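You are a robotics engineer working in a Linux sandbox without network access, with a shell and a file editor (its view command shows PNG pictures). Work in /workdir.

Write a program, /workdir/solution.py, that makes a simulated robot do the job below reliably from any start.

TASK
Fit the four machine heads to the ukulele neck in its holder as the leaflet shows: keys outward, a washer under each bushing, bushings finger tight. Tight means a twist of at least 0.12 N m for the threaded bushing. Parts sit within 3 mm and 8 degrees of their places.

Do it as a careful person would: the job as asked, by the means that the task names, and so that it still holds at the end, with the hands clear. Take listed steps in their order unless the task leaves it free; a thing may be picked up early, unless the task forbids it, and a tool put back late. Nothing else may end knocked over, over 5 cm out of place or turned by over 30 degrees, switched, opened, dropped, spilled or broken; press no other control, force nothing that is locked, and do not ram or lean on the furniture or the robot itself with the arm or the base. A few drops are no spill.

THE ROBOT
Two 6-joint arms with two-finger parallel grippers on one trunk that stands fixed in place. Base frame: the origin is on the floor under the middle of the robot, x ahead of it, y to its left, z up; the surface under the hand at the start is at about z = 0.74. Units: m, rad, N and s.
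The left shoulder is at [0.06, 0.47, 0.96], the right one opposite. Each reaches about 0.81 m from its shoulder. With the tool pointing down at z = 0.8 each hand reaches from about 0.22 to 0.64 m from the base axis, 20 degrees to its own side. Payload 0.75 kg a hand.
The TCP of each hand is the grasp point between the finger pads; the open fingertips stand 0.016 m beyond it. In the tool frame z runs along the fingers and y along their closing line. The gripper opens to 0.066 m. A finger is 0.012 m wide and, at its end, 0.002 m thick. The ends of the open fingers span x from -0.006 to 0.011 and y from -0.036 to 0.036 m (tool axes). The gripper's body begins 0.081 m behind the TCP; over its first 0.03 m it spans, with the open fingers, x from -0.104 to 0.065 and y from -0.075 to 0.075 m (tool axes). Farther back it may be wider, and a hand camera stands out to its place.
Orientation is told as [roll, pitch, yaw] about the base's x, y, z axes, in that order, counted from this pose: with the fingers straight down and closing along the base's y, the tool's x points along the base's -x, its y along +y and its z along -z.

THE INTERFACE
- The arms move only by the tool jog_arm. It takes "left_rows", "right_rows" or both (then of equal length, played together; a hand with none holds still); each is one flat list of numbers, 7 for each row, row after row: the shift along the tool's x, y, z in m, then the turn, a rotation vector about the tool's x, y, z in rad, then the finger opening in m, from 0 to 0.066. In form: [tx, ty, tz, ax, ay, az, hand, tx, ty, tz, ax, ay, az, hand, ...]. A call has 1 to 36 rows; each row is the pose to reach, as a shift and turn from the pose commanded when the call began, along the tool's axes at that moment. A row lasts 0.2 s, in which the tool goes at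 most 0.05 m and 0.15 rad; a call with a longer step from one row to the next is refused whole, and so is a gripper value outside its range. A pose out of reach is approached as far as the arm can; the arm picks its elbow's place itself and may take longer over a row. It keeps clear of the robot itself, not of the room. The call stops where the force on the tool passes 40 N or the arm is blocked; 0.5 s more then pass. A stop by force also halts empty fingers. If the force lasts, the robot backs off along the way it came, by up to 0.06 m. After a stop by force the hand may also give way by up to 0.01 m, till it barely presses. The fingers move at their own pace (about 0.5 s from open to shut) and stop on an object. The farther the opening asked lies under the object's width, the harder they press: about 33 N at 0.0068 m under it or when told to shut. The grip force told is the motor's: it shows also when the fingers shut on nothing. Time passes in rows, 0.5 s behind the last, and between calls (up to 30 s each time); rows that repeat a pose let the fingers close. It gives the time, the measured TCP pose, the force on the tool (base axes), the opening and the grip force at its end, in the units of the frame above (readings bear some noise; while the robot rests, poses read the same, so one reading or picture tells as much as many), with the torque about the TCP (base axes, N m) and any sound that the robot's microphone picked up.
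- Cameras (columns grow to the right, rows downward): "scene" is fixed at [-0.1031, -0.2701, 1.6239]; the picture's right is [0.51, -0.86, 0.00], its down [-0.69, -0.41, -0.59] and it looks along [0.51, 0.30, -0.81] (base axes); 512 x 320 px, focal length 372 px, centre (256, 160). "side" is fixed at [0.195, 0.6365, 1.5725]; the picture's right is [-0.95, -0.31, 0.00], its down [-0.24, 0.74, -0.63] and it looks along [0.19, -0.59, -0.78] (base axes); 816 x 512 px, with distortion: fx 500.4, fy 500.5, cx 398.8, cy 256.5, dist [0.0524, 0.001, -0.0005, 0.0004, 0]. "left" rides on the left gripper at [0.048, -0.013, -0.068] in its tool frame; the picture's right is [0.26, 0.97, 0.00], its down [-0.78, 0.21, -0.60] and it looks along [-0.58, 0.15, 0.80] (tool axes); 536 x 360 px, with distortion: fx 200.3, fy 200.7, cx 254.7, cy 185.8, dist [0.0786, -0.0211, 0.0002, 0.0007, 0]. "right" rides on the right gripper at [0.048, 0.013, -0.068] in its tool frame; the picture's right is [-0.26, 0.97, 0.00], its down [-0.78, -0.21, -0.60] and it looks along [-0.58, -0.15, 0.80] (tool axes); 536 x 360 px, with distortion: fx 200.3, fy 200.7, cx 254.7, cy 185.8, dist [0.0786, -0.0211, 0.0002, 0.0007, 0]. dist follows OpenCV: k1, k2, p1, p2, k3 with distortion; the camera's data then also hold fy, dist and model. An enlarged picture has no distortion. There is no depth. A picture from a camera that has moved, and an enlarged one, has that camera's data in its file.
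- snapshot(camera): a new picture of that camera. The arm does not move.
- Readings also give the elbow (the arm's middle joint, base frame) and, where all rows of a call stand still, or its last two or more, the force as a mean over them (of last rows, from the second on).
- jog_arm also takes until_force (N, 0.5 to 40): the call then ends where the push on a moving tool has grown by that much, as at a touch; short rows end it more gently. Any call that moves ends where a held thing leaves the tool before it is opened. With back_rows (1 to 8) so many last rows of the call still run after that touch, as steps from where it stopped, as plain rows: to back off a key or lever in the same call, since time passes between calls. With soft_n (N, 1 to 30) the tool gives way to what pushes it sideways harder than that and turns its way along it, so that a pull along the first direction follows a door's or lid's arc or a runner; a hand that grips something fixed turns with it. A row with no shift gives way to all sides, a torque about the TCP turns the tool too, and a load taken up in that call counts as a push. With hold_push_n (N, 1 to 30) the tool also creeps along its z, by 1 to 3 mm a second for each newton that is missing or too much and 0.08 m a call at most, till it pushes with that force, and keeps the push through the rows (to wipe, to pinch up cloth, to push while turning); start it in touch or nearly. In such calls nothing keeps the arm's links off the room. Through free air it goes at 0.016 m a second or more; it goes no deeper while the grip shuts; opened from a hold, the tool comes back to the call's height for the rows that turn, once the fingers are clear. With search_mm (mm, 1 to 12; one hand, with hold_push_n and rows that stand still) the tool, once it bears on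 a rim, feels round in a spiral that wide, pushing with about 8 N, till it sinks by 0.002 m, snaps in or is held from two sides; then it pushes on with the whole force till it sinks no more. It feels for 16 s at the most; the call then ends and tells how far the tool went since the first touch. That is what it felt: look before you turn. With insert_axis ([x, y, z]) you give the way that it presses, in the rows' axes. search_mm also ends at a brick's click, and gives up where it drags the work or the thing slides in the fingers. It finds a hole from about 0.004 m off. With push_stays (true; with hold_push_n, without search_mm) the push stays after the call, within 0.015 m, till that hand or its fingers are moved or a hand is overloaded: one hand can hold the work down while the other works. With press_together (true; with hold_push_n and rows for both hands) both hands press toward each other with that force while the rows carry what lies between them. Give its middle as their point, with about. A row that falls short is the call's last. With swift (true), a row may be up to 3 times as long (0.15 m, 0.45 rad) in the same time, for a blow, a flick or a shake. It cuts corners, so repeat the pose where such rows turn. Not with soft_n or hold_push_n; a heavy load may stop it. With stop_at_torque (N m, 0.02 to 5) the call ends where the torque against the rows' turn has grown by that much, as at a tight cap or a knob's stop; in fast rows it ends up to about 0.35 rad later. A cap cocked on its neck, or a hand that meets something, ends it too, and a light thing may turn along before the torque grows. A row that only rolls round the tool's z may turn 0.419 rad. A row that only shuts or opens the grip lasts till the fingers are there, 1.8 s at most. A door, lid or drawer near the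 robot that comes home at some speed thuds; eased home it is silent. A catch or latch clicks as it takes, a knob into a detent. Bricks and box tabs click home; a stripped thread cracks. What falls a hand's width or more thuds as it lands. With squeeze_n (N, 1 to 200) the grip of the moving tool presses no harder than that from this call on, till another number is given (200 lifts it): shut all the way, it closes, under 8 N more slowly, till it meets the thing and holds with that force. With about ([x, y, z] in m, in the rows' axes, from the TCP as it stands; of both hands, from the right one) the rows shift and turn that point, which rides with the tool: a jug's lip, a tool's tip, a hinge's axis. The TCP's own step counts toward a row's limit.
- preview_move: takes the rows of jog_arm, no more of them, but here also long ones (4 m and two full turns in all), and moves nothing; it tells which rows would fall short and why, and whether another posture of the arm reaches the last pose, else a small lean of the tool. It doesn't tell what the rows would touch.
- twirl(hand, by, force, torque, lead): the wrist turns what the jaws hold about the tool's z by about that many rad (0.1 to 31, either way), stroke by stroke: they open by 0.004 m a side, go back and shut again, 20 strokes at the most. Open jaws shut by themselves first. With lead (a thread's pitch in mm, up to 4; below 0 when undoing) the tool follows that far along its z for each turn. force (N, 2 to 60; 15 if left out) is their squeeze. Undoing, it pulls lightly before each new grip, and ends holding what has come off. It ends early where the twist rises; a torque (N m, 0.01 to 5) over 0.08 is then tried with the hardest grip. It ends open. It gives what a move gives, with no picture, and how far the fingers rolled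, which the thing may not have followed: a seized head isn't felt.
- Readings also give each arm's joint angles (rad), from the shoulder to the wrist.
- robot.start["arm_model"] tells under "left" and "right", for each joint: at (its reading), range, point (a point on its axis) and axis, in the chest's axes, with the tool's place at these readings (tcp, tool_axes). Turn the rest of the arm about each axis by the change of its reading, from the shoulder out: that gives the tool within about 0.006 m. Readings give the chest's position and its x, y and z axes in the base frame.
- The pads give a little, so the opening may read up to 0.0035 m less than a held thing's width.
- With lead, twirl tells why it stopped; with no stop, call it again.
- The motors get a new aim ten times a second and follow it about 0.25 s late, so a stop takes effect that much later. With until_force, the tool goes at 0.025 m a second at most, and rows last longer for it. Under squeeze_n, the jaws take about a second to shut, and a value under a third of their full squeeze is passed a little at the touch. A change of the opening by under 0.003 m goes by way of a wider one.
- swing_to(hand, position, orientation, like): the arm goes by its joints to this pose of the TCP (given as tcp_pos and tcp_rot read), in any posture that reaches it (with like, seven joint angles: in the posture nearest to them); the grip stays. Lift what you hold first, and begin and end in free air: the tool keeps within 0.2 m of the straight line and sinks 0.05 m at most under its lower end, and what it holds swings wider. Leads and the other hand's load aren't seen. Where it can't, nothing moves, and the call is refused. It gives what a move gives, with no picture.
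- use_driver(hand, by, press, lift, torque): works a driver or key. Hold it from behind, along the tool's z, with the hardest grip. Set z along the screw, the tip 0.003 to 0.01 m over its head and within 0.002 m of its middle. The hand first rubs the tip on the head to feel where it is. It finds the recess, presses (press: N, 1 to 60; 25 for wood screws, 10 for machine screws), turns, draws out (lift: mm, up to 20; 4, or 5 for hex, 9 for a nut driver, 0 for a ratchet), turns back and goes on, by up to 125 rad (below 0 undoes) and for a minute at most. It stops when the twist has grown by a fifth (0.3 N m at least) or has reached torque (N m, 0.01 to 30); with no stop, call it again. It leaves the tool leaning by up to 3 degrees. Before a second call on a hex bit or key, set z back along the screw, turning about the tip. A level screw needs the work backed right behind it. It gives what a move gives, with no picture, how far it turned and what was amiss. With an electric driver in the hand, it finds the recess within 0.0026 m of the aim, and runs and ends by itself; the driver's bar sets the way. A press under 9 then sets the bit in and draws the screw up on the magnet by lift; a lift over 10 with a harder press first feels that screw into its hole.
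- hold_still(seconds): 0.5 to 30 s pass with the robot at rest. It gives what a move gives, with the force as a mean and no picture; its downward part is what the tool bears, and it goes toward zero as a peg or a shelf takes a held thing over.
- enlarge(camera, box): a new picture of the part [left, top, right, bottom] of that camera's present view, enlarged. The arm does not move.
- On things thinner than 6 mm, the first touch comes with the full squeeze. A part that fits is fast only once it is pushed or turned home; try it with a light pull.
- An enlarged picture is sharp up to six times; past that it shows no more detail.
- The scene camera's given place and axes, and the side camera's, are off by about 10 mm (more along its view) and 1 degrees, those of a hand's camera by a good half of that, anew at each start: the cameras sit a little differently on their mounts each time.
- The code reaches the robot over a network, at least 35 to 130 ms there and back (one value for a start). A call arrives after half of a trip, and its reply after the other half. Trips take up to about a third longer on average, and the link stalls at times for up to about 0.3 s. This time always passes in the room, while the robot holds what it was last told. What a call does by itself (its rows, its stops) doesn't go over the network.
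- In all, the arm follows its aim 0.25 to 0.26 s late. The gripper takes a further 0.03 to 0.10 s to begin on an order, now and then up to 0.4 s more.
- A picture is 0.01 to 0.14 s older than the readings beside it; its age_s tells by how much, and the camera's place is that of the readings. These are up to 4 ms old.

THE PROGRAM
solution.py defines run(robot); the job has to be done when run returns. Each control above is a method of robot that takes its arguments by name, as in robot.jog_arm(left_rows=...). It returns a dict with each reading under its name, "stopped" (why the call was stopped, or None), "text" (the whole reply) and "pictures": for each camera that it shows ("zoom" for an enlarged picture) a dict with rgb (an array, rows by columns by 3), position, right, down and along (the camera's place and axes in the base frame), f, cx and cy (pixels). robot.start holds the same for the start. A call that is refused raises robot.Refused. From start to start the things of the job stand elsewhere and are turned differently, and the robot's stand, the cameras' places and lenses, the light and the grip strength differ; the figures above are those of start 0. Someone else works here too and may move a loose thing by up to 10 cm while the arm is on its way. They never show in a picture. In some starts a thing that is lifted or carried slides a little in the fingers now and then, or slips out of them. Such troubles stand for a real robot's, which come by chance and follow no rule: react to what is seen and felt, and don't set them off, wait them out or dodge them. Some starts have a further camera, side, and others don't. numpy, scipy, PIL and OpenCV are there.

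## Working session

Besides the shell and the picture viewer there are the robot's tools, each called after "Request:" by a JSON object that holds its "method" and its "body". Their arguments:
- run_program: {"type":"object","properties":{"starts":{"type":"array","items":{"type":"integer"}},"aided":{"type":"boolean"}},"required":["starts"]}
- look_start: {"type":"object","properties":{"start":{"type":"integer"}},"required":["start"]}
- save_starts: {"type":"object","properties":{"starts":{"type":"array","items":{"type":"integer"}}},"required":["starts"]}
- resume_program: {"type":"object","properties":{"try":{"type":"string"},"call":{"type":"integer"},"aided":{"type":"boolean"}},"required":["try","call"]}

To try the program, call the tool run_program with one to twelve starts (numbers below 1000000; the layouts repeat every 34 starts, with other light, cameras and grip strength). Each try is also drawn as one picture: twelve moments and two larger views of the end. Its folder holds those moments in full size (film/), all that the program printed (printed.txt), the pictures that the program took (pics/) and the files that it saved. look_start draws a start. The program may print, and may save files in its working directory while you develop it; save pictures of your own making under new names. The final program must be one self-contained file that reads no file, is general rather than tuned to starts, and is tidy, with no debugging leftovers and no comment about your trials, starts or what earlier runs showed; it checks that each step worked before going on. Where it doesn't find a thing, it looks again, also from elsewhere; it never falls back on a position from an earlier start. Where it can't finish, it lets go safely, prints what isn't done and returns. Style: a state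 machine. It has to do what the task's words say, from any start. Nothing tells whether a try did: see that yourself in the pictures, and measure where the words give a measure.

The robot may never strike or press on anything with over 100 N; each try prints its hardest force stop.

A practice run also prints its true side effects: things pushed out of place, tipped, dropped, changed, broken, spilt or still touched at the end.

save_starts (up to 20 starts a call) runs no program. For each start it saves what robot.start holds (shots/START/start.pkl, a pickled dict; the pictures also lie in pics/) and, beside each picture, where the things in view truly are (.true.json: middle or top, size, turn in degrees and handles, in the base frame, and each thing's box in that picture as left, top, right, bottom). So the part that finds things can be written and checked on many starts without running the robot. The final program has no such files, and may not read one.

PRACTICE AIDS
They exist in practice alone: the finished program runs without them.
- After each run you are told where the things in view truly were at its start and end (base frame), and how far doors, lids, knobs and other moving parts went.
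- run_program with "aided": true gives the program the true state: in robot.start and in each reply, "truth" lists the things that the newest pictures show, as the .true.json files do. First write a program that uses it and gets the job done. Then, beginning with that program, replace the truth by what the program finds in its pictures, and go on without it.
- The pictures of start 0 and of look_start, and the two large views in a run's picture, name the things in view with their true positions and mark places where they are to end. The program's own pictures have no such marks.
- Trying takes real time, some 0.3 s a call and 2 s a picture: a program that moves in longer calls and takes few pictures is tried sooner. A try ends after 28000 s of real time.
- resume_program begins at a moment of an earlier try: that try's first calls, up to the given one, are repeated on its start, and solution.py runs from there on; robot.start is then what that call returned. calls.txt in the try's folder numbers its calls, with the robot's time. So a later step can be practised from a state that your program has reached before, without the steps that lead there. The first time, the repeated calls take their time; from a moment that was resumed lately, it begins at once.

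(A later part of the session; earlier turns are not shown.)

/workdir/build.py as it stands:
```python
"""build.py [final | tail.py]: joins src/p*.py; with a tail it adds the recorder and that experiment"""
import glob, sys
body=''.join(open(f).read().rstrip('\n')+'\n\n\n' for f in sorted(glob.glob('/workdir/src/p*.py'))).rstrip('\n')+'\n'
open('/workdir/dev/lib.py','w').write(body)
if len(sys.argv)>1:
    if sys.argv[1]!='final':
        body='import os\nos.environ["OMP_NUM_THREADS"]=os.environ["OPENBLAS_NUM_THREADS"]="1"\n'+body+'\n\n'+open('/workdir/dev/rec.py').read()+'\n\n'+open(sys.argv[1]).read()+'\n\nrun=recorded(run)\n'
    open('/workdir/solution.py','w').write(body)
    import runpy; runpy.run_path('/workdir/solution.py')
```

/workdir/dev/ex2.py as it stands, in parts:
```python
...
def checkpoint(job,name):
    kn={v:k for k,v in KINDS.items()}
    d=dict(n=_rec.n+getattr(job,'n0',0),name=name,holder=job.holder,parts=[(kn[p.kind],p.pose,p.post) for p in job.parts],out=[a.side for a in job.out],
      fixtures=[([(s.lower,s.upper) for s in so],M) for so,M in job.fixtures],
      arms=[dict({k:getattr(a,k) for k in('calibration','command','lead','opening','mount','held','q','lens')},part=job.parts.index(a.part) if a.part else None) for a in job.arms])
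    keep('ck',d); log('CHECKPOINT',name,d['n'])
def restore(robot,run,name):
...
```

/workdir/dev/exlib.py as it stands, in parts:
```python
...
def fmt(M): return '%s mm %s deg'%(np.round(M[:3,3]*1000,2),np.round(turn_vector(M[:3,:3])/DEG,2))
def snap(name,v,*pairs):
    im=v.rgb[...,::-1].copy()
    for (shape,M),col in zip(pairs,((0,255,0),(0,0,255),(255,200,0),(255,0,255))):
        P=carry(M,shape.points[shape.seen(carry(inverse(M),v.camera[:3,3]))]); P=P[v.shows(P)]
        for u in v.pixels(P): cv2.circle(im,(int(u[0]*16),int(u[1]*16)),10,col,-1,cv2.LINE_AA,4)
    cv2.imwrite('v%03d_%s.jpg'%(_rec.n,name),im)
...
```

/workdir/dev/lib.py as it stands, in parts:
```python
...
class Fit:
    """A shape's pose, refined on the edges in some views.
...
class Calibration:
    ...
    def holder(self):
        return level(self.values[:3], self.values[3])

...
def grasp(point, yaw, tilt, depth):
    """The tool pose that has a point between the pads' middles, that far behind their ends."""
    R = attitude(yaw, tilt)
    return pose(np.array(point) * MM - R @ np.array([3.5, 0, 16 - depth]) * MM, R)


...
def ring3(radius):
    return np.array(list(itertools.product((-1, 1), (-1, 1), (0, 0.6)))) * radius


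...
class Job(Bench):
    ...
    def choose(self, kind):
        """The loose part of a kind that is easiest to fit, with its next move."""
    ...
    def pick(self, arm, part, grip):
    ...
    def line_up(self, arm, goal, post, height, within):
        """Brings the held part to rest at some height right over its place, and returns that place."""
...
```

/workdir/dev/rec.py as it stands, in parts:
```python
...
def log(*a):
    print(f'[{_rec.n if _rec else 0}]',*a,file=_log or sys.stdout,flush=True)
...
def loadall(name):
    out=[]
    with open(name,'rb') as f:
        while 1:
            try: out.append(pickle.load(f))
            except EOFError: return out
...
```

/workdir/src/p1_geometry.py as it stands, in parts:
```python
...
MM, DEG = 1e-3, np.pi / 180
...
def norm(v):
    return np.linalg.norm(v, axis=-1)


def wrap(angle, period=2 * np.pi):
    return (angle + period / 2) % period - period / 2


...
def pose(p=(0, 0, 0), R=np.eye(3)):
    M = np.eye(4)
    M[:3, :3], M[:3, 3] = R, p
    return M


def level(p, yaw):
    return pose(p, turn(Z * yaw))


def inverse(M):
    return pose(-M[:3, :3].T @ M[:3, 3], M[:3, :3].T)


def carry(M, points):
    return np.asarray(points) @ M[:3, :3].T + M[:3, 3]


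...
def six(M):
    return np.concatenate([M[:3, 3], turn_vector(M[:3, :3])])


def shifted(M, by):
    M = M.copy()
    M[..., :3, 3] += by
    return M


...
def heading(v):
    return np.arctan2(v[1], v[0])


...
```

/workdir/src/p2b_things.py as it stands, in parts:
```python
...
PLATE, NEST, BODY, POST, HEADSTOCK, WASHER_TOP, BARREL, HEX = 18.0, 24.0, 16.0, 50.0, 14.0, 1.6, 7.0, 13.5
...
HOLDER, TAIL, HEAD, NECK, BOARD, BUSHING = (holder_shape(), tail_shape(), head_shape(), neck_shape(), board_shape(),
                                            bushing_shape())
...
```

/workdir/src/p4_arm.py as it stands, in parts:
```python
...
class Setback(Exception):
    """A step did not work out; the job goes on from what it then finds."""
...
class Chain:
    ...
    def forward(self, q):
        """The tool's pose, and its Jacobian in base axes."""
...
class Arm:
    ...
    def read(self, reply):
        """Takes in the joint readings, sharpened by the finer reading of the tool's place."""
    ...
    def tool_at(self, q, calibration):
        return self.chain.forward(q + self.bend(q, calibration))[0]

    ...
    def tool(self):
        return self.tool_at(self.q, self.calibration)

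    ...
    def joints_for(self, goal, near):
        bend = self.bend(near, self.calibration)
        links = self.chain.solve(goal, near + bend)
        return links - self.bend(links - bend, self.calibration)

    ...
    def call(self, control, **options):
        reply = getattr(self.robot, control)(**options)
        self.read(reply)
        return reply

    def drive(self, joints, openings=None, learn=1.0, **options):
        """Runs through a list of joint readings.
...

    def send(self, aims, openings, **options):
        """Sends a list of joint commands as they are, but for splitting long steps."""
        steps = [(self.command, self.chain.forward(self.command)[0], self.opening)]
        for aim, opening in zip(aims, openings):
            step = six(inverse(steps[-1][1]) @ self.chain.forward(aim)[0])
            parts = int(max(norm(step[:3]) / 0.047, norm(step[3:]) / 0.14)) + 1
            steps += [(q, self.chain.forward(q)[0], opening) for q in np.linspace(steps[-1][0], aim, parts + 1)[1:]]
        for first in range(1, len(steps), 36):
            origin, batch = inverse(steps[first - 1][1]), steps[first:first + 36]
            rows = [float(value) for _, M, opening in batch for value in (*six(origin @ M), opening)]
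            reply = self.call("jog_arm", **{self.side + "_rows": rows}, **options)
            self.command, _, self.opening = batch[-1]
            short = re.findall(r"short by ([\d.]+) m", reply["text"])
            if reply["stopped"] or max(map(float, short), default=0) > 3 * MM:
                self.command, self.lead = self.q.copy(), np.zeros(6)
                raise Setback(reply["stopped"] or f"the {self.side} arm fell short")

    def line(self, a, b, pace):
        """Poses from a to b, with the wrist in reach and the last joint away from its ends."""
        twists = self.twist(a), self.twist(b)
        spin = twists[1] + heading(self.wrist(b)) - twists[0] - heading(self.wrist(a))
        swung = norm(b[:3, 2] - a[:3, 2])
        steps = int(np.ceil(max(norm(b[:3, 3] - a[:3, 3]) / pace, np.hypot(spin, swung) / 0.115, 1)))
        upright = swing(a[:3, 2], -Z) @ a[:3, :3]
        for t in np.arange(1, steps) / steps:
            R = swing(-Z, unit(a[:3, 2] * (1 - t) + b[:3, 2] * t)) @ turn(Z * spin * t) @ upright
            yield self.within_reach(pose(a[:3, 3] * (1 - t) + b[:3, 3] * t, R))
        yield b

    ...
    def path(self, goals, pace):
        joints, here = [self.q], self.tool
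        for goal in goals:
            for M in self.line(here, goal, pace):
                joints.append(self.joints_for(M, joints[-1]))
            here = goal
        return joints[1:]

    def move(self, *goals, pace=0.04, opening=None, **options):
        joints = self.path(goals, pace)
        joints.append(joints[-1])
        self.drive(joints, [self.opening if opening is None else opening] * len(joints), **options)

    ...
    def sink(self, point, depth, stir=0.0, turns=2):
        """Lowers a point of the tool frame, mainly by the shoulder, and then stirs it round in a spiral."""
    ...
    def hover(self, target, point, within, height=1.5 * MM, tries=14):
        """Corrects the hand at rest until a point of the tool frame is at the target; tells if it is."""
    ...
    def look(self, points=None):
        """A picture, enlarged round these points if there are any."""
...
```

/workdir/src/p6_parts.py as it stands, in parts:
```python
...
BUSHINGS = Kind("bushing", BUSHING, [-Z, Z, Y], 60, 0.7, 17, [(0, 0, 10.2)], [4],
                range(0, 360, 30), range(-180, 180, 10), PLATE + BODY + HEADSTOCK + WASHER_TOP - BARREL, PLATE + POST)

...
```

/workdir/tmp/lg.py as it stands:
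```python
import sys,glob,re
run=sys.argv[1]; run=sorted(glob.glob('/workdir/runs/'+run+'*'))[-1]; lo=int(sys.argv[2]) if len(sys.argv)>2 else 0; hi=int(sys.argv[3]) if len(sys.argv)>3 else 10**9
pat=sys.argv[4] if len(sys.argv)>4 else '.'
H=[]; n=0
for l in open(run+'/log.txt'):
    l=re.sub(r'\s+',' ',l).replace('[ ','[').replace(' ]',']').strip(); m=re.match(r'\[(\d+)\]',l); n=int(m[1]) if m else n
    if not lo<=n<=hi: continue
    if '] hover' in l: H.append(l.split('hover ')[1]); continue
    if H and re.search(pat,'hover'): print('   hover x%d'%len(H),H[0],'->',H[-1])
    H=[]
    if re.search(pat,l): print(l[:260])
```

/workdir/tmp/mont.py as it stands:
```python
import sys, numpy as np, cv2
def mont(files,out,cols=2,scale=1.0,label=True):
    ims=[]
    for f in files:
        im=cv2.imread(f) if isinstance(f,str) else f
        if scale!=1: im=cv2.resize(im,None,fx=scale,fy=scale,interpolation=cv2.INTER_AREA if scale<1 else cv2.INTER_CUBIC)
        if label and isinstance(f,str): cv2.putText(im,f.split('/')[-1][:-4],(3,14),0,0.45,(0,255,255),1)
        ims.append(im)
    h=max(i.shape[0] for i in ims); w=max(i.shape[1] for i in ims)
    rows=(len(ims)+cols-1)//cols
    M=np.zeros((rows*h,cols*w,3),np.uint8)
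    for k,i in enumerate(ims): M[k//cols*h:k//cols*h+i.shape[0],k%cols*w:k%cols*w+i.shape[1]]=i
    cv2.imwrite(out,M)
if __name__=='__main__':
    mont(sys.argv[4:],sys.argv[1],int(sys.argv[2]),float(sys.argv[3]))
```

```bash
cd /workdir && python3 tmp/lg.py 023 | cut -c1-200
```

```text
[0] resume dq [0.18 0.09 -0.17 -0.63 0.84 0.39]
[0] resume dq [1.33 4.81 -5.66 0.11 1.3 1.13]
[0] PLAN washer right post 1 from [265. -223. 760.58] to [430.48 -8.08 796.58] tilt -10 twist -34/-2 cpu 10.5
[5] found washer 0.96 [-3.2 0.31 -1.84] mm [-0.01 0.02 -8.68] deg
   hover x2 [0.57 0.49 -0.27] -> [-0.12 -0.72 -0.74]
[8] gap 0.0195 [-0.39 -0.57 0.53] mm [0.42 0.02 0.22] deg
[10] inhand 0.92 0.0195 [0.98 -0.38 0.27] mm [-0.79 -0.39 0.95] deg
[13] inhand 0.75 0.0195 [0.06 0.02 -0.2] mm [-0.25 -0.2 0.34] deg
[13] neck 0.63 0.33 [0.05 0.26 0.06] mm [-0.3 -0.16 0.39] deg
[13] post 0.5 0.2 [-0.33 0.48 -0.02] mm [-0.08 -0.01 -1.21] deg
   hover x4 [0.47 -1.06 -0.91] -> [0.48 0.29 1.22]
[18] inhand 0.52 0.0195 [0.23 0.02 -0.26] mm [0. -0.09 0.] deg
[18] neck 0.58 0.24 [-0.03 0.1 0.23] mm [-0.38 0.01 0.32] deg
[18] post 0.44 0.19 [0.23 -0.22 -0.02] mm [-0. 0.05 0.5] deg
   hover x6 [1.43 -0.34 0.85] -> [-0.24 -0.06 0.5]
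[23] in [-0.24 -0.06 5.85] height 5.347679726874007
[26] post top 0.74 [-0.44 -2.27]
[26] placed 0.86 [-0.53 -0.4 -0.34] mm [0.04 -0.52 0.04] deg
[26] off post [0.18 1.66 30.]
[26] PLAN washer right post 0 from [265. -178. 760.58] to [476.48 -8.39 796.58] tilt -20 twist 106/-4 cpu 5.8
[30] found washer 0.97 [-3.07 0.36 -1.73] mm [-0.02 -0.01 3.29] deg
   hover x1 [-0.07 -0.18 -0.25] -> [-0.07 -0.18 -0.25]
[32] gap 0.0199 [0.11 1.13 1.07] mm [-0.15 0.1 0.31] deg
[34] inhand 0.93 0.0199 [-0.88 -0.77 -0.1] mm [-2.35 0.28 -2.99] deg
[37] inhand 0.82 0.0199 [0.1 -0.13 -0.01] mm [-0.37 -0.05 -0.41] deg
[37] neck 0.71 0.16 [-0.28 0.7 0.17] mm [0.05 -0.01 -0.07] deg
[37] post 0.58 0.11 [0. -0.69 -0.03] mm [0.12 0. 1.18] deg
   hover x11 [-0.7 -0.65 -0.31] -> [0.15 -0.82 -0.84]
[49] inhand 0.65 0.0199 [-0.26 0.25 -0.3] mm [0.17 0.74 -0.25] deg
[49] neck 0.58 0.12 [0.23 0.69 0.54] mm [-0.35 -0.08 0.01] deg
[49] post 0.45 0.06 [-0.06 -0.32 -0.06] mm [0.1 -0.01 0.92] deg
   hover x15 [0.28 -0.58 -1.33] -> [-0.3 0.73 -0.61]
[63] in [-0.3 0.73 6.07] height 6.679005593512935
[66] post top 0.79 [-0.37 -1.6]
[66] placed 0.8 [-0.4 -0.83 -0.15] mm [0.14 0.48 -0.09] deg
[66] off post [-0.32 2.2 30.22]
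[66] PLAN washer right post 3 from [265. -133. 760.58] to [430.84 45.92 796.58] tilt -20 twist 111/0 cpu 2.9
[70] found washer 1.0 [-2.84 0.43 -1.46] mm [-0.01 -0. 8.72] deg
   hover x4 [0.96 -0.58 0.46] -> [0.6 0.14 0.54]
[75] gap 0.0195 [-0.59 -0.51 -1.25] mm [0.15 -0.39 -0.07] deg
[77] inhand 0.87 0.0195 [-0.4 0.77 0.76] mm [1.26 -0. 1.55] deg
[80] inhand 0.85 0.0195 [-0.06 0.03 -0.25] mm [0.14 -0.22 0.29] deg
[80] neck 0.77 0.32 [-0.5 0.56 0.31] mm [-0.37 0.3 0.47] deg
[80] post 0.58 0.15 [-0.51 0.62 -0.05] mm [-0.08 0.02 -0.01] deg
   hover x9 [-0.58 0.2 -1.12] -> [-0.79 0.26 0.62]
[90] inhand 0.58 0.0195 [-0.33 0.28 -0.39] mm [0.1 0.59 -0.18] deg
[90] neck 0.74 0.26 [-1.38 1.18 0.15] mm [-0.61 0.09 0.21] deg
[90] post 0.35 0.22 [-0.02 0.63 -0.05] mm [0.01 0.12 1.75] deg
   hover x10 [-0.74 -0.68 0.38] -> [0.27 0.3 1.19]
[99] in [0.27 0.3 6.03] height 4.840610527674481
[102] post top 0.59 [-0.04 -1.8]
[102] placed 0.76 [0.28 0.06 0.16] mm [0.2 0.63 0.01] deg
[102] off post [0.03 1.52 30.52]
[102] PLAN washer right post 2 from [265. -268. 760.58] to [476.84 45.61 796.58] tilt -30 twist 147/-8 cpu 0.5
[106] found washer 0.98 [-3.96 0.01 -1.67] mm [-0.01 -0.01 5.93] deg
   hover x3 [0.33 1.37 0.78] -> [0.5 -0.49 0.88]
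[110] gap 0.0195 [-0.09 0.5 -0.97] mm [-0.65 0.11 0.15] deg
[112] inhand 0.8 0.0195 [-0.54 -0.57 -0.38] mm [-1.16 0.22 -1.3] deg
[115] inhand 0.82 0.0195 [-0.33 0.06 -0.36] mm [-0.01 -0. 0.02] deg
[115] neck 0.74 0.44 [-0.87 0.72 0.6] mm [-0.32 0.26 0.12] deg
[115] post 0.47 0.1 [0.28 -0.19 0.03] mm [0.03 -0.17 0.28] deg
   hover x9 [-0.65 0.92 1.35] -> [-0.33 -0.73 -1.29]
[125] inhand 0.53 0.0195 [-0.65 0.05 -0.38] mm [-0.32 0.89 -0.32] deg
[125] neck 0.39 0.37 [-0.75 1.07 -0.06] mm [0.57 0.22 0.74] deg
[125] post 0.44 0.06 [0.99 -0.36 0.11] mm [0.03 0.15 -0.] deg
   hover x3 [-0.35 -0.28 -1.45] -> [-0.13 0.24 0.36]
[127] in [-0.13 0.24 5.05] height 4.692426408592203
[130] post top 0.68 [-0.12 0.1]
[130] placed 0.85 [0.59 0.16 0.56] mm [-0. 0.46 0.08] deg
[130] off post [-0.18 -0.63 30.84]
[130] CHECKPOINT washers 357
[130] PLAN bushing right post 1 from [382. -86. 742.58] to [430.48 -8.08 791.18] tilt -10 twist 16/-7 cpu 2.1
[134] found bushing 0.96 [0.04 -2.52 -0.46] mm [-0.02 -0.01 -0.65] deg
   hover x1 [0.24 -0.11 0.15] -> [0.24 -0.11 0.15]
[136] gap 0.0183 [0.2 -0.42 0.12] mm [0.03 0.12 0.39] deg
Traceback (most recent call last):
File "solution.py", line 1275, in go
try: f(_rec)
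~^^^^^^
File "solution.py", line 1285, in run
doall(job,BUSHINGS,1); checkpoint(job,'b1')
~~~~~^^^^^^^^^^^^^^^^
File "<string>", line 40, in doall
File "solution.py", line 1094, in pick
raise Setback(f"the fingers missed the {kind.name}")
<run_path>.Setback: the fingers missed the bushing
[136] end; real 143 cpu 25
```

```bash
cd /workdir/runs/023_start0; python3 ../../tmp/mont.py ../../tmp/m.png 3 0.9 v013_post.jpg v018_post.jpg v026_placed.jpg v037_post.jpg v049_post.jpg v066_placed.jpg v090_post.jpg v102_placed.jpg v130_placed.jpg
```

```text
(no output)
```

View /workdir/tmp/m.png

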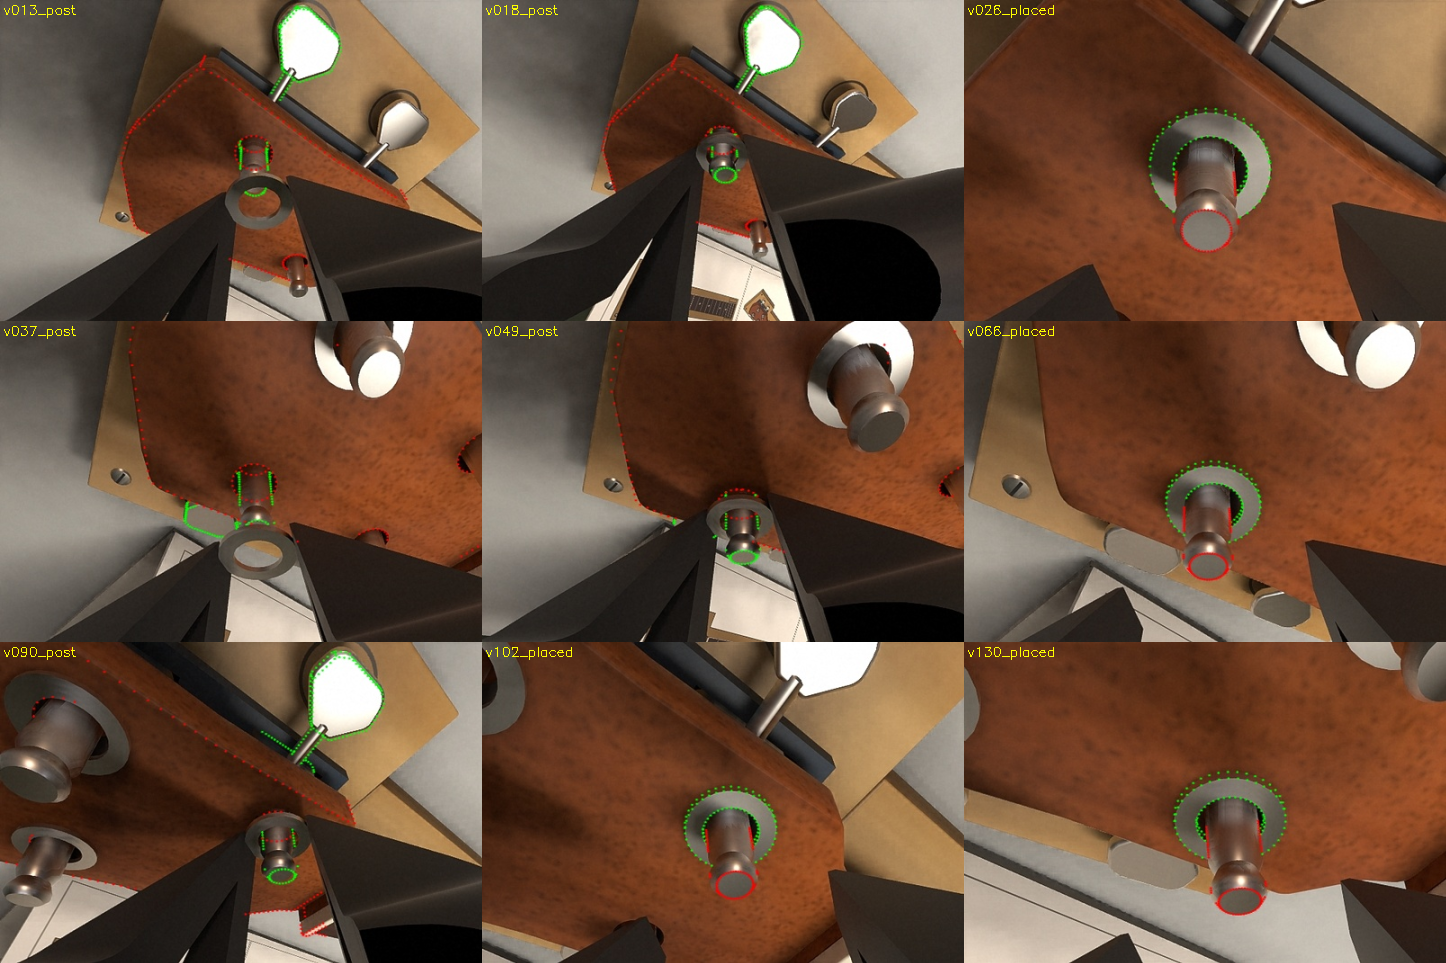

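```bash
cd /workdir && python3 - <<'EOF'
p='src/p6_parts.py'; s=open(p).read()
s=s.replace("range(0, 360, 30), range(-180, 180, 10), PLATE","range(0, 360, 60), range(-180, 180, 10), PLATE")
open(p,'w').write(s)
EOF
cat > dev/e9.py <<'EOF'
exec(open('/workdir/dev/ex2.py').read())
def hexlook(job,arm,post,M,tag):
    view=arm.look(carry(M,ring3(0.02)))
    f=Fit([view],BUSHING,M,[1*MM,1*MM,3*MM,1*DEG,1*DEG,10*DEG],[2.5,2,1.5,1,0.7,0.5]); snap(tag,view,(BUSHING,f.pose)); return f
def run(robot):
    job=restore(robot,'023_start0','washers'); kind=BUSHINGS
    arm,grip,goal,post,part=job.choose(kind); job.pick(arm,part,grip)
    goal=shifted(goal,Z*(job.holder[2,3]+kind.seat-goal[2,3]))
    off=lambda:((arm.tool@arm.held)[:3,3]-seen[:3,3])*1000
    for k in range(4):
        seen=job.line_up(arm,goal,post,kind.entry+2.5*MM,0.5*MM)
        seen=shifted(seen,[0,-0.8*MM,0]); arm.hover(seen[:3,3]+Z*(kind.entry+2.5*MM),arm.held[:3,3],0.5*MM)
        arm.sink(arm.held[:3,3],8*MM); log('sunk',off())
        if off()[2]<kind.entry*1000-3: break
        arm.move(shifted(arm.tool,Z*.01),pace=.004)
    for k in range(5):
        z=off()[2]; arm.move(shifted(seen,Z*(z-5)*MM)@inverse(arm.held),pace=0.003,learn=0); log('down',off(),robot.last[arm.side+'_force'])
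        if z-off()[2]<2: break
    hexlook(job,arm,post,arm.tool@arm.held,'held')
    arm.grip(0.028); M=arm.tool@arm.held; arm.part=None; part.post=post; part.pose=M
    f=hexlook(job,arm,post,M,'free'); log('free',f.quality,fmt(inverse(seen)@f.pose)); part.pose=f.pose
    checkpoint(job,'b1')
EOF
python3 build.py dev/e9.py
```

```text
(no output)
```

Request:
{"method": "resume_program", "body": {"try": "023_start0", "call": 357, "aided": true}}

```text
start 0: the program ran to its end; ended at 553 s after 79 calls; force stops 0; side effects: none; picture: runs/024_start0/film.png
truly, at the start (base frame, m): machine head middle [0.552, -0.104, 0.765], turned -102.0 degrees; machine head middle [0.383, 0.256, 0.765], turned 158.0 degrees; machine head middle [0.485, -0.185, 0.765], turned -84.0 degrees; machine head middle [0.467, -0.115, 0.765], turned -118.0 degrees; bass ukulele neck middle [0.294, 0.169, 0.754], turned -89.0 degrees; washer middle [0.265, -0.133, 0.759], turned -90.0 degrees; washer middle [0.265, -0.178, 0.759], turned -90.0 degrees; washer middle [0.265, -0.223, 0.759], turned -90.0 degrees; washer middle [0.265, -0.268, 0.759], turned -90.0 degrees; threaded bushing middle [0.534, -0.233, 0.747], turned 40.0 degrees; threaded bushing middle [0.553, -0.181, 0.747], turned 40.0 degrees; threaded bushing middle [0.208, -0.115, 0.747], turned -159.0 degrees; threaded bushing middle [0.382, -0.086, 0.747], turned -115.0 degrees; washer board middle [0.29, -0.2, 0.749], turned -90.0 degrees
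truly, at the end (base frame, m): machine head middle [0.495, 0.047, 0.783], turned -90.0 degrees; machine head middle [0.415, 0.047, 0.783], turned 90.0 degrees; machine head middle [0.415, -0.007, 0.783], turned 90.0 degrees; machine head middle [0.495, -0.007, 0.783], turned -90.0 degrees; bass ukulele neck middle [0.455, 0.175, 0.788], turned -90.0 degrees; washer middle [0.433, 0.048, 0.789], turned 155.0 degrees; washer middle [0.478, -0.006, 0.789], turned 165.0 degrees; washer middle [0.432, -0.006, 0.789], turned -54.0 degrees; washer middle [0.479, 0.047, 0.789], turned 116.0 degrees; threaded bushing middle [0.534, -0.233, 0.747], turned 40.0 degrees; threaded bushing middle [0.553, -0.181, 0.747], turned 40.0 degrees; threaded bushing middle [0.208, -0.115, 0.747], turned -159.0 degrees; threaded bushing middle [0.432, -0.007, 0.795], turned -105.0 degrees; control knob middle [0.28, 0.5, 0.758], turned -90.0 degrees; washer board middle [0.29, -0.2, 0.749], turned -90.0 degrees; control knob middle [0.35, 0.5, 0.758], turned -90.0 degrees
```

```bash
cd /workdir && python3 tmp/lg.py 024 | cut -c1-200; cd runs/024_start0; python3 ../../tmp/mont.py ../../tmp/m.png 3 0.9 $(ls v*jpg | tail -6)
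```

```text
[0] resume dq [-3.21 -8.95 5.79 1.67 4.41 0.48]
[0] resume dq [0.27 0.23 -0.1 0.76 -0.21 -0.27]
[4] found bushing 0.9 [-0.03 -2.29 -0.53] mm [-0.01 -0. -0.83] deg
   hover x2 [1.37 1.43 2.16] -> [0.61 0.09 0.89]
[7] gap 0.016 [-0.9 -0.22 -0.84] mm [0.08 0.23 -0.16] deg
[9] inhand 0.8 0.016 [0.38 -0.07 -0.13] mm [0.19 0.09 -0.2] deg
[12] inhand 0.81 0.016 [0.03 -0.06 -0.02] mm [-0.15 -0.1 0.02] deg
[12] neck 0.62 0.3 [0.55 0.31 -0.09] mm [-0.26 0.07 0.33] deg
[12] post 0.47 0.17 [-0.28 -0.45 0.05] mm [0.05 -0. 1.] deg
   hover x6 [-0.37 1.31 1.43] -> [-0.59 -0.56 -0.13]
[19] inhand 0.81 0.016 [-0.03 -0. -0.01] mm [0.04 0.04 -0.09] deg
[19] neck 0.71 0.29 [0.25 0.55 -0.28] mm [0.03 -0.26 0.3] deg
[19] post 0.48 0.16 [-0.09 -0.03 0.04] mm [-0.03 -0.05 0.86] deg
   hover x13 [-0.51 -0.56 0.01] -> [0.41 0.68 0.27]
[31] sunk [1.63 2.5 25.53]
[34] inhand 0.76 0.016 [0. -0.19 0.18] mm [-0.25 -0.09 0.22] deg
[34] neck 0.64 0.29 [0.58 0.62 -0.18] mm [-0.08 0.17 0.37] deg
[34] post 0.46 0.17 [-0.1 0.39 0.03] mm [0.02 -0.05 -0.63] deg
   hover x3 [-1.52 -0.02 -0.42] -> [-0.72 -0.46 1.27]
[38] inhand 0.79 0.016 [0.01 0.01 -0.07] mm [-0.11 0.14 -0.11] deg
[38] neck 0.68 0.29 [0.5 0.56 -0.18] mm [-0.14 -0.08 0.26] deg
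[38] post 0.53 0.16 [-0.17 -0.06 0.02] mm [0.04 0.01 0.78] deg
   hover x15 [-0.66 -1.21 1.09] -> [0.35 -0.15 0.32]
[52] sunk [1.75 1.54 25.55]
[55] inhand 0.79 0.016 [-0. -0.14 0.13] mm [-0.16 -0.01 0.11] deg
[55] neck 0.64 0.3 [0.6 0.21 0.34] mm [-0.64 0.11 0.28] deg
[55] post 0.51 0.16 [-0.5 -0.5 0.02] mm [0.07 0.04 1.05] deg
   hover x8 [-0.87 -2.01 0.17] -> [0.79 0.5 0.15]
[64] inhand 0.75 0.016 [-0.03 0.26 -0.23] mm [0.29 0.15 -0.14] deg
[64] neck 0.65 0.3 [0.21 0.34 -0.07] mm [-0.29 0.02 0.34] deg
[64] post 0.61 0.15 [0.56 0.23 -0.04] mm [-0.13 -0.02 -0.95] deg
   hover x8 [2.09 1.08 0.44] -> [-0.28 -0.58 -0.99]
[71] sunk [0.39 1.22 20.78]
[72] down [0.57 1.3 17.28] [-0.2, -1.9, 3.9]
[73] down [0.59 1.6 14.09] [0.1, 0.4, 4.4]
[74] down [0.47 1.58 10.69] [-0.2, -0.8, 4.4]
[75] down [0.53 1.62 6.78] [2.1, 0.2, 2.2]
[76] down [0.64 1.4 5.86] [4.9, 5.5, 10.5]
[79] free 0.8246419887775535 [-0.9 -0.09 6.08] mm [0.06 0.16 -0.05] deg
[79] CHECKPOINT b1 436
[79] end; real 75 cpu 3
```

View /workdir/tmp/m.png

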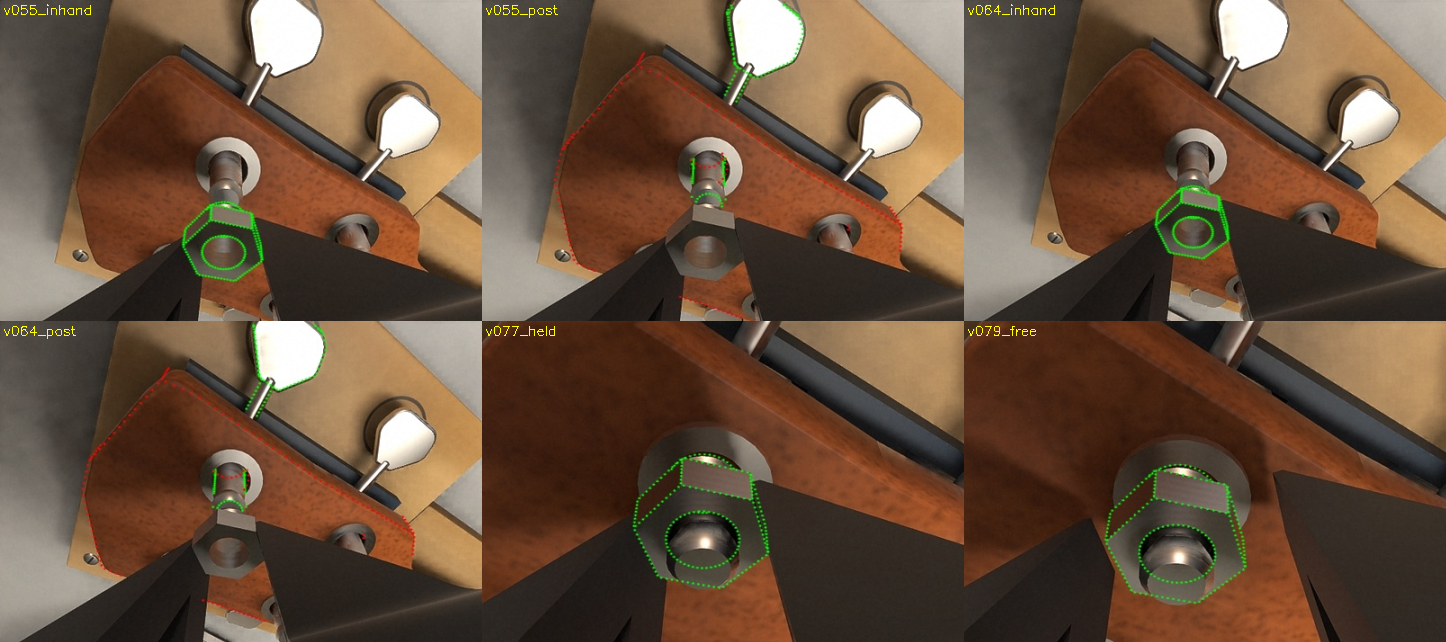

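```bash
cd /workdir && cat > dev/e10.py <<'EOF'
exec(open('/workdir/dev/ex2.py').read())
def hexlook(job,arm,post,M,tag):
    view=arm.look(carry(M,ring3(0.02)))
    f=Fit([view],BUSHING,M,[1*MM,1*MM,3*MM,1*DEG,1*DEG,10*DEG],[2.5,2,1.5,1,0.7,0.5]); snap(tag,view,(BUSHING,f.pose)); return f
def run(robot):
    job=restore(robot,'024_start0','b1'); kind=BUSHINGS; arm=job.arms[1]; part=[p for p in job.parts if p.kind is kind and p.post is not None][0]
    seat=job.holder[2,3]+kind.seat
    yaw0=heading(-arm.tool[:3,0]); tilt=-10*DEG; P=part.pose[:3,3].copy()
    def tool(a): return pose(P)@grasp((0,0,10.7),yaw0+a*DEG,tilt,(3.5,0,16-3.5))
    def arc(a,b): return arm.path([tool(t) for t in np.linspace(a,b,int(abs(a-b)/7.5)+1)[1:]],0.04)
    pad=np.array([3.5,0,12.5])*MM; a=0
    for k in range(45):
        arm.hover(P+Z*10.7*MM,pad,1.2*MM,0.9*MM,6)
        m0=(carry(arm.tool,pad)-P-Z*10.7*MM)*1000
        J=arc(a,-30); J=[arm.command-arm.lead]*2+J+J[-1:]; st=''
        try: arm.drive(J,[0.0]*len(J),learn=0,squeeze_n=15,stop_at_torque=0.25)
        except Setback as e: st=str(e)[:60]
        r=robot.last; yaw=wrap(heading(-arm.tool[:3,0])-yaw0)/DEG
        log('STROKE',k,'start',m0,'end',(carry(arm.tool,pad)-P-Z*10.7*MM)*1000,'yaw %.1f gap %.1f'%(yaw,arm.gap*1000),r['right_torque'][2],r['right_force'],r['right_grasp_force'],st)
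        a=yaw+60 if not st else 30
        J=arc(yaw,a); J=[arm.command-arm.lead]*2+J+J[-1:]
        arm.drive(J,[0.028]*len(J))
        if k%3==0 or st:
            f=hexlook(job,arm,0,level(P,yaw0+yaw*DEG),'hex'); log('HEX %.2f'%f.quality,(f.pose[:3,3]-P)*1000,'above seat %.2f yaw %.1f'%((f.pose[2,3]-seat)*1000,wrap(heading(f.pose[:,0])-yaw0,60*DEG)/DEG)); P[2]=f.pose[2,3]
        if st or abs(yaw+30)>5: break
    checkpoint(job,'t1')
EOF
python3 build.py dev/e10.py
```

```text
(no output)
```

Request:
{"method": "resume_program", "body": {"try": "024_start0", "call": 436, "aided": true}}

```text
start 0: the program ran to its end; ended at 556 s after 3 calls; force stops 0; side effects: none; picture: runs/025_start0/film.png
truly, at the start (base frame, m): machine head middle [0.552, -0.104, 0.765], turned -102.0 degrees; machine head middle [0.383, 0.256, 0.765], turned 158.0 degrees; machine head middle [0.485, -0.185, 0.765], turned -84.0 degrees; machine head middle [0.467, -0.115, 0.765], turned -118.0 degrees; bass ukulele neck middle [0.294, 0.169, 0.754], turned -89.0 degrees; washer middle [0.265, -0.133, 0.759], turned -90.0 degrees; washer middle [0.265, -0.178, 0.759], turned -90.0 degrees; washer middle [0.265, -0.223, 0.759], turned -90.0 degrees; washer middle [0.265, -0.268, 0.759], turned -90.0 degrees; threaded bushing middle [0.534, -0.233, 0.747], turned 40.0 degrees; threaded bushing middle [0.553, -0.181, 0.747], turned 40.0 degrees; threaded bushing middle [0.208, -0.115, 0.747], turned -159.0 degrees; threaded bushing middle [0.382, -0.086, 0.747], turned -115.0 degrees; washer board middle [0.29, -0.2, 0.749], turned -90.0 degrees
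truly, at the end (base frame, m): machine head middle [0.495, 0.047, 0.783], turned -90.0 degrees; machine head middle [0.415, 0.047, 0.783], turned 90.0 degrees; machine head middle [0.415, -0.007, 0.783], turned 90.0 degrees; machine head middle [0.495, -0.007, 0.783], turned -90.0 degrees; bass ukulele neck middle [0.455, 0.175, 0.788], turned -90.0 degrees; washer middle [0.433, 0.048, 0.789], turned 155.0 degrees; washer middle [0.478, -0.006, 0.789], turned 165.0 degrees; washer middle [0.432, -0.006, 0.789], turned -54.0 degrees; washer middle [0.479, 0.047, 0.789], turned 116.0 degrees; threaded bushing middle [0.553, -0.181, 0.747], turned 40.0 degrees; threaded bushing middle [0.208, -0.115, 0.747], turned -159.0 degrees; threaded bushing middle [0.432, -0.007, 0.795], turned -105.0 degrees; control knob middle [0.28, 0.5, 0.758], turned -90.0 degrees; washer board middle [0.29, -0.2, 0.749], turned -90.0 degrees; control knob middle [0.35, 0.5, 0.758], turned -90.0 degrees; switch tip middle [0.28, 0.57, 0.759], turned -90.0 degrees
EXC Refused('row 6 steps farther than a row can; nothing moved')
```

```bash
cd /workdir && python3 tmp/lg.py 025 0 999 'STROKE|HEX|stopp|Err|end' | cut -c1-200
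```

```text
self.send(aims, openings, **options)
File "solution.py", line 649, in send
[2] end; real 2 cpu 0
```

```bash
cd /workdir && cat runs/025_start0/log.txt | cut -c1-200 | head -20; python3 - <<'EOF'
exec(open('dev/dv.py').read())
L=loadall('runs/025_start0/rec.pkl'); np.set_printoptions(precision=4)
print(np.array(L[-1][1]['right_rows']).reshape(-1,7))
EOF
```

```text
[0] resume dq [-0.12 -0.19  0.14  0.12 -0.15 -0.28]
[0] resume dq [ 0.2   0.38 -0.71  0.    0.01  0.15]
[0]   hover [ 0.66  2.   -3.47]
[1]   hover [-0.66  0.62 -3.63]
[2]   hover [0.14 0.48 0.27]
[2] REFUSED jog_arm row 6 steps farther than a row can; nothing moved
Traceback (most recent call last):
  File "solution.py", line 1275, in go
    try: f(_rec)
         ~^^^^^^
  File "solution.py", line 1296, in run
    try: arm.drive(J,[0.0]*len(J),learn=0,squeeze_n=15,stop_at_torque=0.25)
         ~~~~~~~~~^^^^^^^^^^^^^^^^^^^^^^^^^^^^^^^^^^^^^^^^^^^^^^^^^^^^^^^^^
  File "solution.py", line 636, in drive
    self.send(aims, openings, **options)
    ~~~~~~~~~^^^^^^^^^^^^^^^^^^^^^^^^^^^
  File "solution.py", line 649, in send
    reply = self.call("jog_arm", **{self.side + "_rows": rows}, **options)
  File "solution.py", line 619, in call
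    reply = getattr(self.robot, control)(**options)
[[ 0.      0.      0.      0.      0.      0.      0.    ]
 [ 0.      0.      0.      0.      0.      0.      0.    ]
 [ 0.0002  0.0011  0.0083 -0.013   0.095   0.0381  0.    ]
 [-0.0005  0.0007  0.0093 -0.018   0.1803  0.0721  0.    ]
 [ 0.015  -0.0007  0.0069 -0.0206  0.2656  0.1048  0.    ]
 [ 0.0446  0.0114  0.0283 -0.0576  0.4073  0.1765  0.    ]
 [ 0.074   0.0229  0.0455 -0.0858  0.5517  0.2437  0.    ]
 [ 0.1029  0.0336  0.0587 -0.1054  0.6984  0.3055  0.    ]
 [ 0.1307  0.0432  0.0683 -0.1166  0.8468  0.3612  0.    ]
 [ 0.1569  0.0514  0.0747 -0.1198  0.9962  0.4099  0.    ]
 [ 0.1814  0.058   0.0783 -0.1153  1.1461  0.4506  0.    ]
 [ 0.2038  0.0628  0.0797 -0.1034  1.2957  0.4825  0.    ]
 [ 0.2242  0.0657  0.0794 -0.0846  1.4444  0.5046  0.    ]
 [ 0.2424  0.0665  0.0781 -0.0593  1.5913  0.516   0.    ]
 [ 0.2585  0.0652  0.0763 -0.0284  1.7354  0.5159  0.    ]
 [ 0.2729  0.0616  0.0744  0.0076  1.8757  0.5033  0.    ]
 [ 0.2856  0.056   0.0731  0.0478  2.011   0.4777  0.    ]
 [ 0.2971  0.0482  0.0726  0.0913  2.1402  0.4384  0.    ]
 [ 0.3078  0.0384  0.0735  0.1368  2.2619  0.3852  0.    ]
 [ 0.3181  0.0268  0.0759  0.1833  2.3745  0.3179  0.    ]
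 [ 0.3284  0.0136  0.08    0.2295  2.4766  0.237   0.    ]
 [ 0.3394 -0.001   0.086   0.2739  2.5668  0.1432  0.    ]
 [ 0.3514 -0.0168  0.0937  0.3151  2.6436  0.0376  0.    ]
 [ 0.342   0.002   0.0859  0.2957  2.6655  0.1587  0.    ]
 [ 0.33    0.0214  0.0769  0.2814  2.6986  0.2862  0.    ]
 [ 0.3155  0.0408  0.0671  0.2731  2.7427  0.4184  0.    ]
 [ 0.2985  0.0596  0.057   0.2713  2.7972  0.5539  0.    ]
 [ 0.2796  0.0771  0.0471  0.2766  2.862   0.6909  0.    ]
 [ 0.259   0.0929  0.0378  0.2893  2.9368  0.8278  0.    ]
 [ 0.2374  0.1063  0.0297 -0.3012 -2.9366 -0.9358  0.    ]
 [ 0.2155  0.117   0.023  -0.3023 -2.7813 -0.9763  0.    ]
 [ 0.1939  0.1247  0.0179 -0.3058 -2.6207 -0.9915  0.    ]
 [ 0.1737  0.129   0.0148 -0.3106 -2.4574 -0.9826  0.    ]
 [ 0.1555  0.1299  0.0135 -0.3153 -2.2933 -0.9514  0.    ]
 [ 0.1402  0.1272  0.014  -0.3188 -2.1299 -0.8999  0.    ]
 [ 0.1287  0.1212  0.0162 -0.3202 -1.9683 -0.8301  0.    ]]
```

```bash
cd /workdir && python3 - <<'EOF'
p='src/p4_arm.py'; s=open(p).read()
a=s.index('    def send(self'); b=s.index('    def line(self')
s=s[:a]+'''    def send(self, aims, openings, **options):
        """Sends a list of joint commands as they are, but for splitting long steps and long lists."""
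        pending = list(zip(aims, openings))
        while pending:
            origin = self.chain.forward(self.command)[0]
            last, before, rows = self.command, origin, []
            while pending and len(rows) < 36 and norm(six(inverse(origin) @ before)[3:]) < 2.6:
                aim, opening = pending[0]
                M = self.chain.forward(aim)[0]
                step = six(inverse(before) @ M)
                if norm(step[:3]) > 0.048 or norm(step[3:]) > 0.142:
                    pending.insert(0, ((last + aim) / 2, opening))
                    continue
                rows.append([*six(inverse(origin) @ M), opening])
                last, before = pending.pop(0)[0], M
            reply = self.call("jog_arm", **{self.side + "_rows": np.ravel(rows).tolist()}, **options)
            self.command, self.opening = last, rows[-1][6]
            short = re.findall(r"short by ([\\d.]+) m", reply["text"])
            if reply["stopped"] or max(map(float, short), default=0) > 3 * MM:
                self.command, self.lead = self.q.copy(), np.zeros(6)
                raise Setback(reply["stopped"] or f"the {self.side} arm fell short")

'''+s[b:]
s=s.replace('''                joints.append(self.joints_for(M, joints[-1]))
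''','''                joints.append(self.joints_for(M, joints[-1]))
                if norm(six(inverse(M) @ self.tool_at(joints[-1], self.calibration))) > 0.01:
                    raise Setback(f"the way is out of the {self.side} arm's reach")
''')
s=s.replace('''        reply = getattr(self.robot, control)(**options)
''','''        try:
            reply = getattr(self.robot, control)(**options)
        except self.robot.Refused as refusal:
            raise Setback(str(refusal)) from refusal
''')
open(p,'w').write(s)
EOF
sed -i 's/tilt=-10\*DEG/tilt=12*DEG/' dev/e10.py; python3 build.py dev/e10.py
```

```text
(no output)
```

Request:
{"method": "resume_program", "body": {"try": "024_start0", "call": 436, "aided": true}}

```text
start 0: the program ran to its end; ended at 1021 s after 122 calls; force stops 0; side effects: none; picture: runs/026_start0/film.png
truly, at the start (base frame, m): machine head middle [0.552, -0.104, 0.765], turned -102.0 degrees; machine head middle [0.383, 0.256, 0.765], turned 158.0 degrees; machine head middle [0.485, -0.185, 0.765], turned -84.0 degrees; machine head middle [0.467, -0.115, 0.765], turned -118.0 degrees; bass ukulele neck middle [0.294, 0.169, 0.754], turned -89.0 degrees; washer middle [0.265, -0.133, 0.759], turned -90.0 degrees; washer middle [0.265, -0.178, 0.759], turned -90.0 degrees; washer middle [0.265, -0.223, 0.759], turned -90.0 degrees; washer middle [0.265, -0.268, 0.759], turned -90.0 degrees; threaded bushing middle [0.534, -0.233, 0.747], turned 40.0 degrees; threaded bushing middle [0.553, -0.181, 0.747], turned 40.0 degrees; threaded bushing middle [0.208, -0.115, 0.747], turned -159.0 degrees; threaded bushing middle [0.382, -0.086, 0.747], turned -115.0 degrees; washer board middle [0.29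, -0.2, 0.749], turned -90.0 degrees
truly, at the end (base frame, m): machine head middle [0.495, 0.047, 0.783], turned -90.0 degrees; machine head middle [0.415, 0.047, 0.783], turned 89.0 degrees; machine head middle [0.415, -0.007, 0.783], turned 88.0 degrees; machine head middle [0.495, -0.008, 0.783], turned -91.0 degrees; bass ukulele neck middle [0.455, 0.174, 0.788], turned -90.0 degrees; washer middle [0.432, 0.047, 0.789], turned 154.0 degrees; washer middle [0.476, -0.007, 0.789], turned 165.0 degrees; washer middle [0.432, -0.007, 0.789], turned -93.0 degrees; washer middle [0.477, 0.046, 0.789], turned 116.0 degrees; threaded bushing middle [0.553, -0.181, 0.747], turned 40.0 degrees; threaded bushing middle [0.208, -0.115, 0.747], turned -159.0 degrees; threaded bushing middle [0.432, -0.007, 0.789], turned -146.0 degrees; washer board middle [0.29, -0.2, 0.749], turned -90.0 degrees; control knob middle [0.28, 0.5, 0.758], turned -90.0 degrees; control knob middle [0.35, 0.5, 0.758], turned -90.0 degrees; switch tip middle [0.28, 0.57, 0.759], turned -90.0 degrees
```

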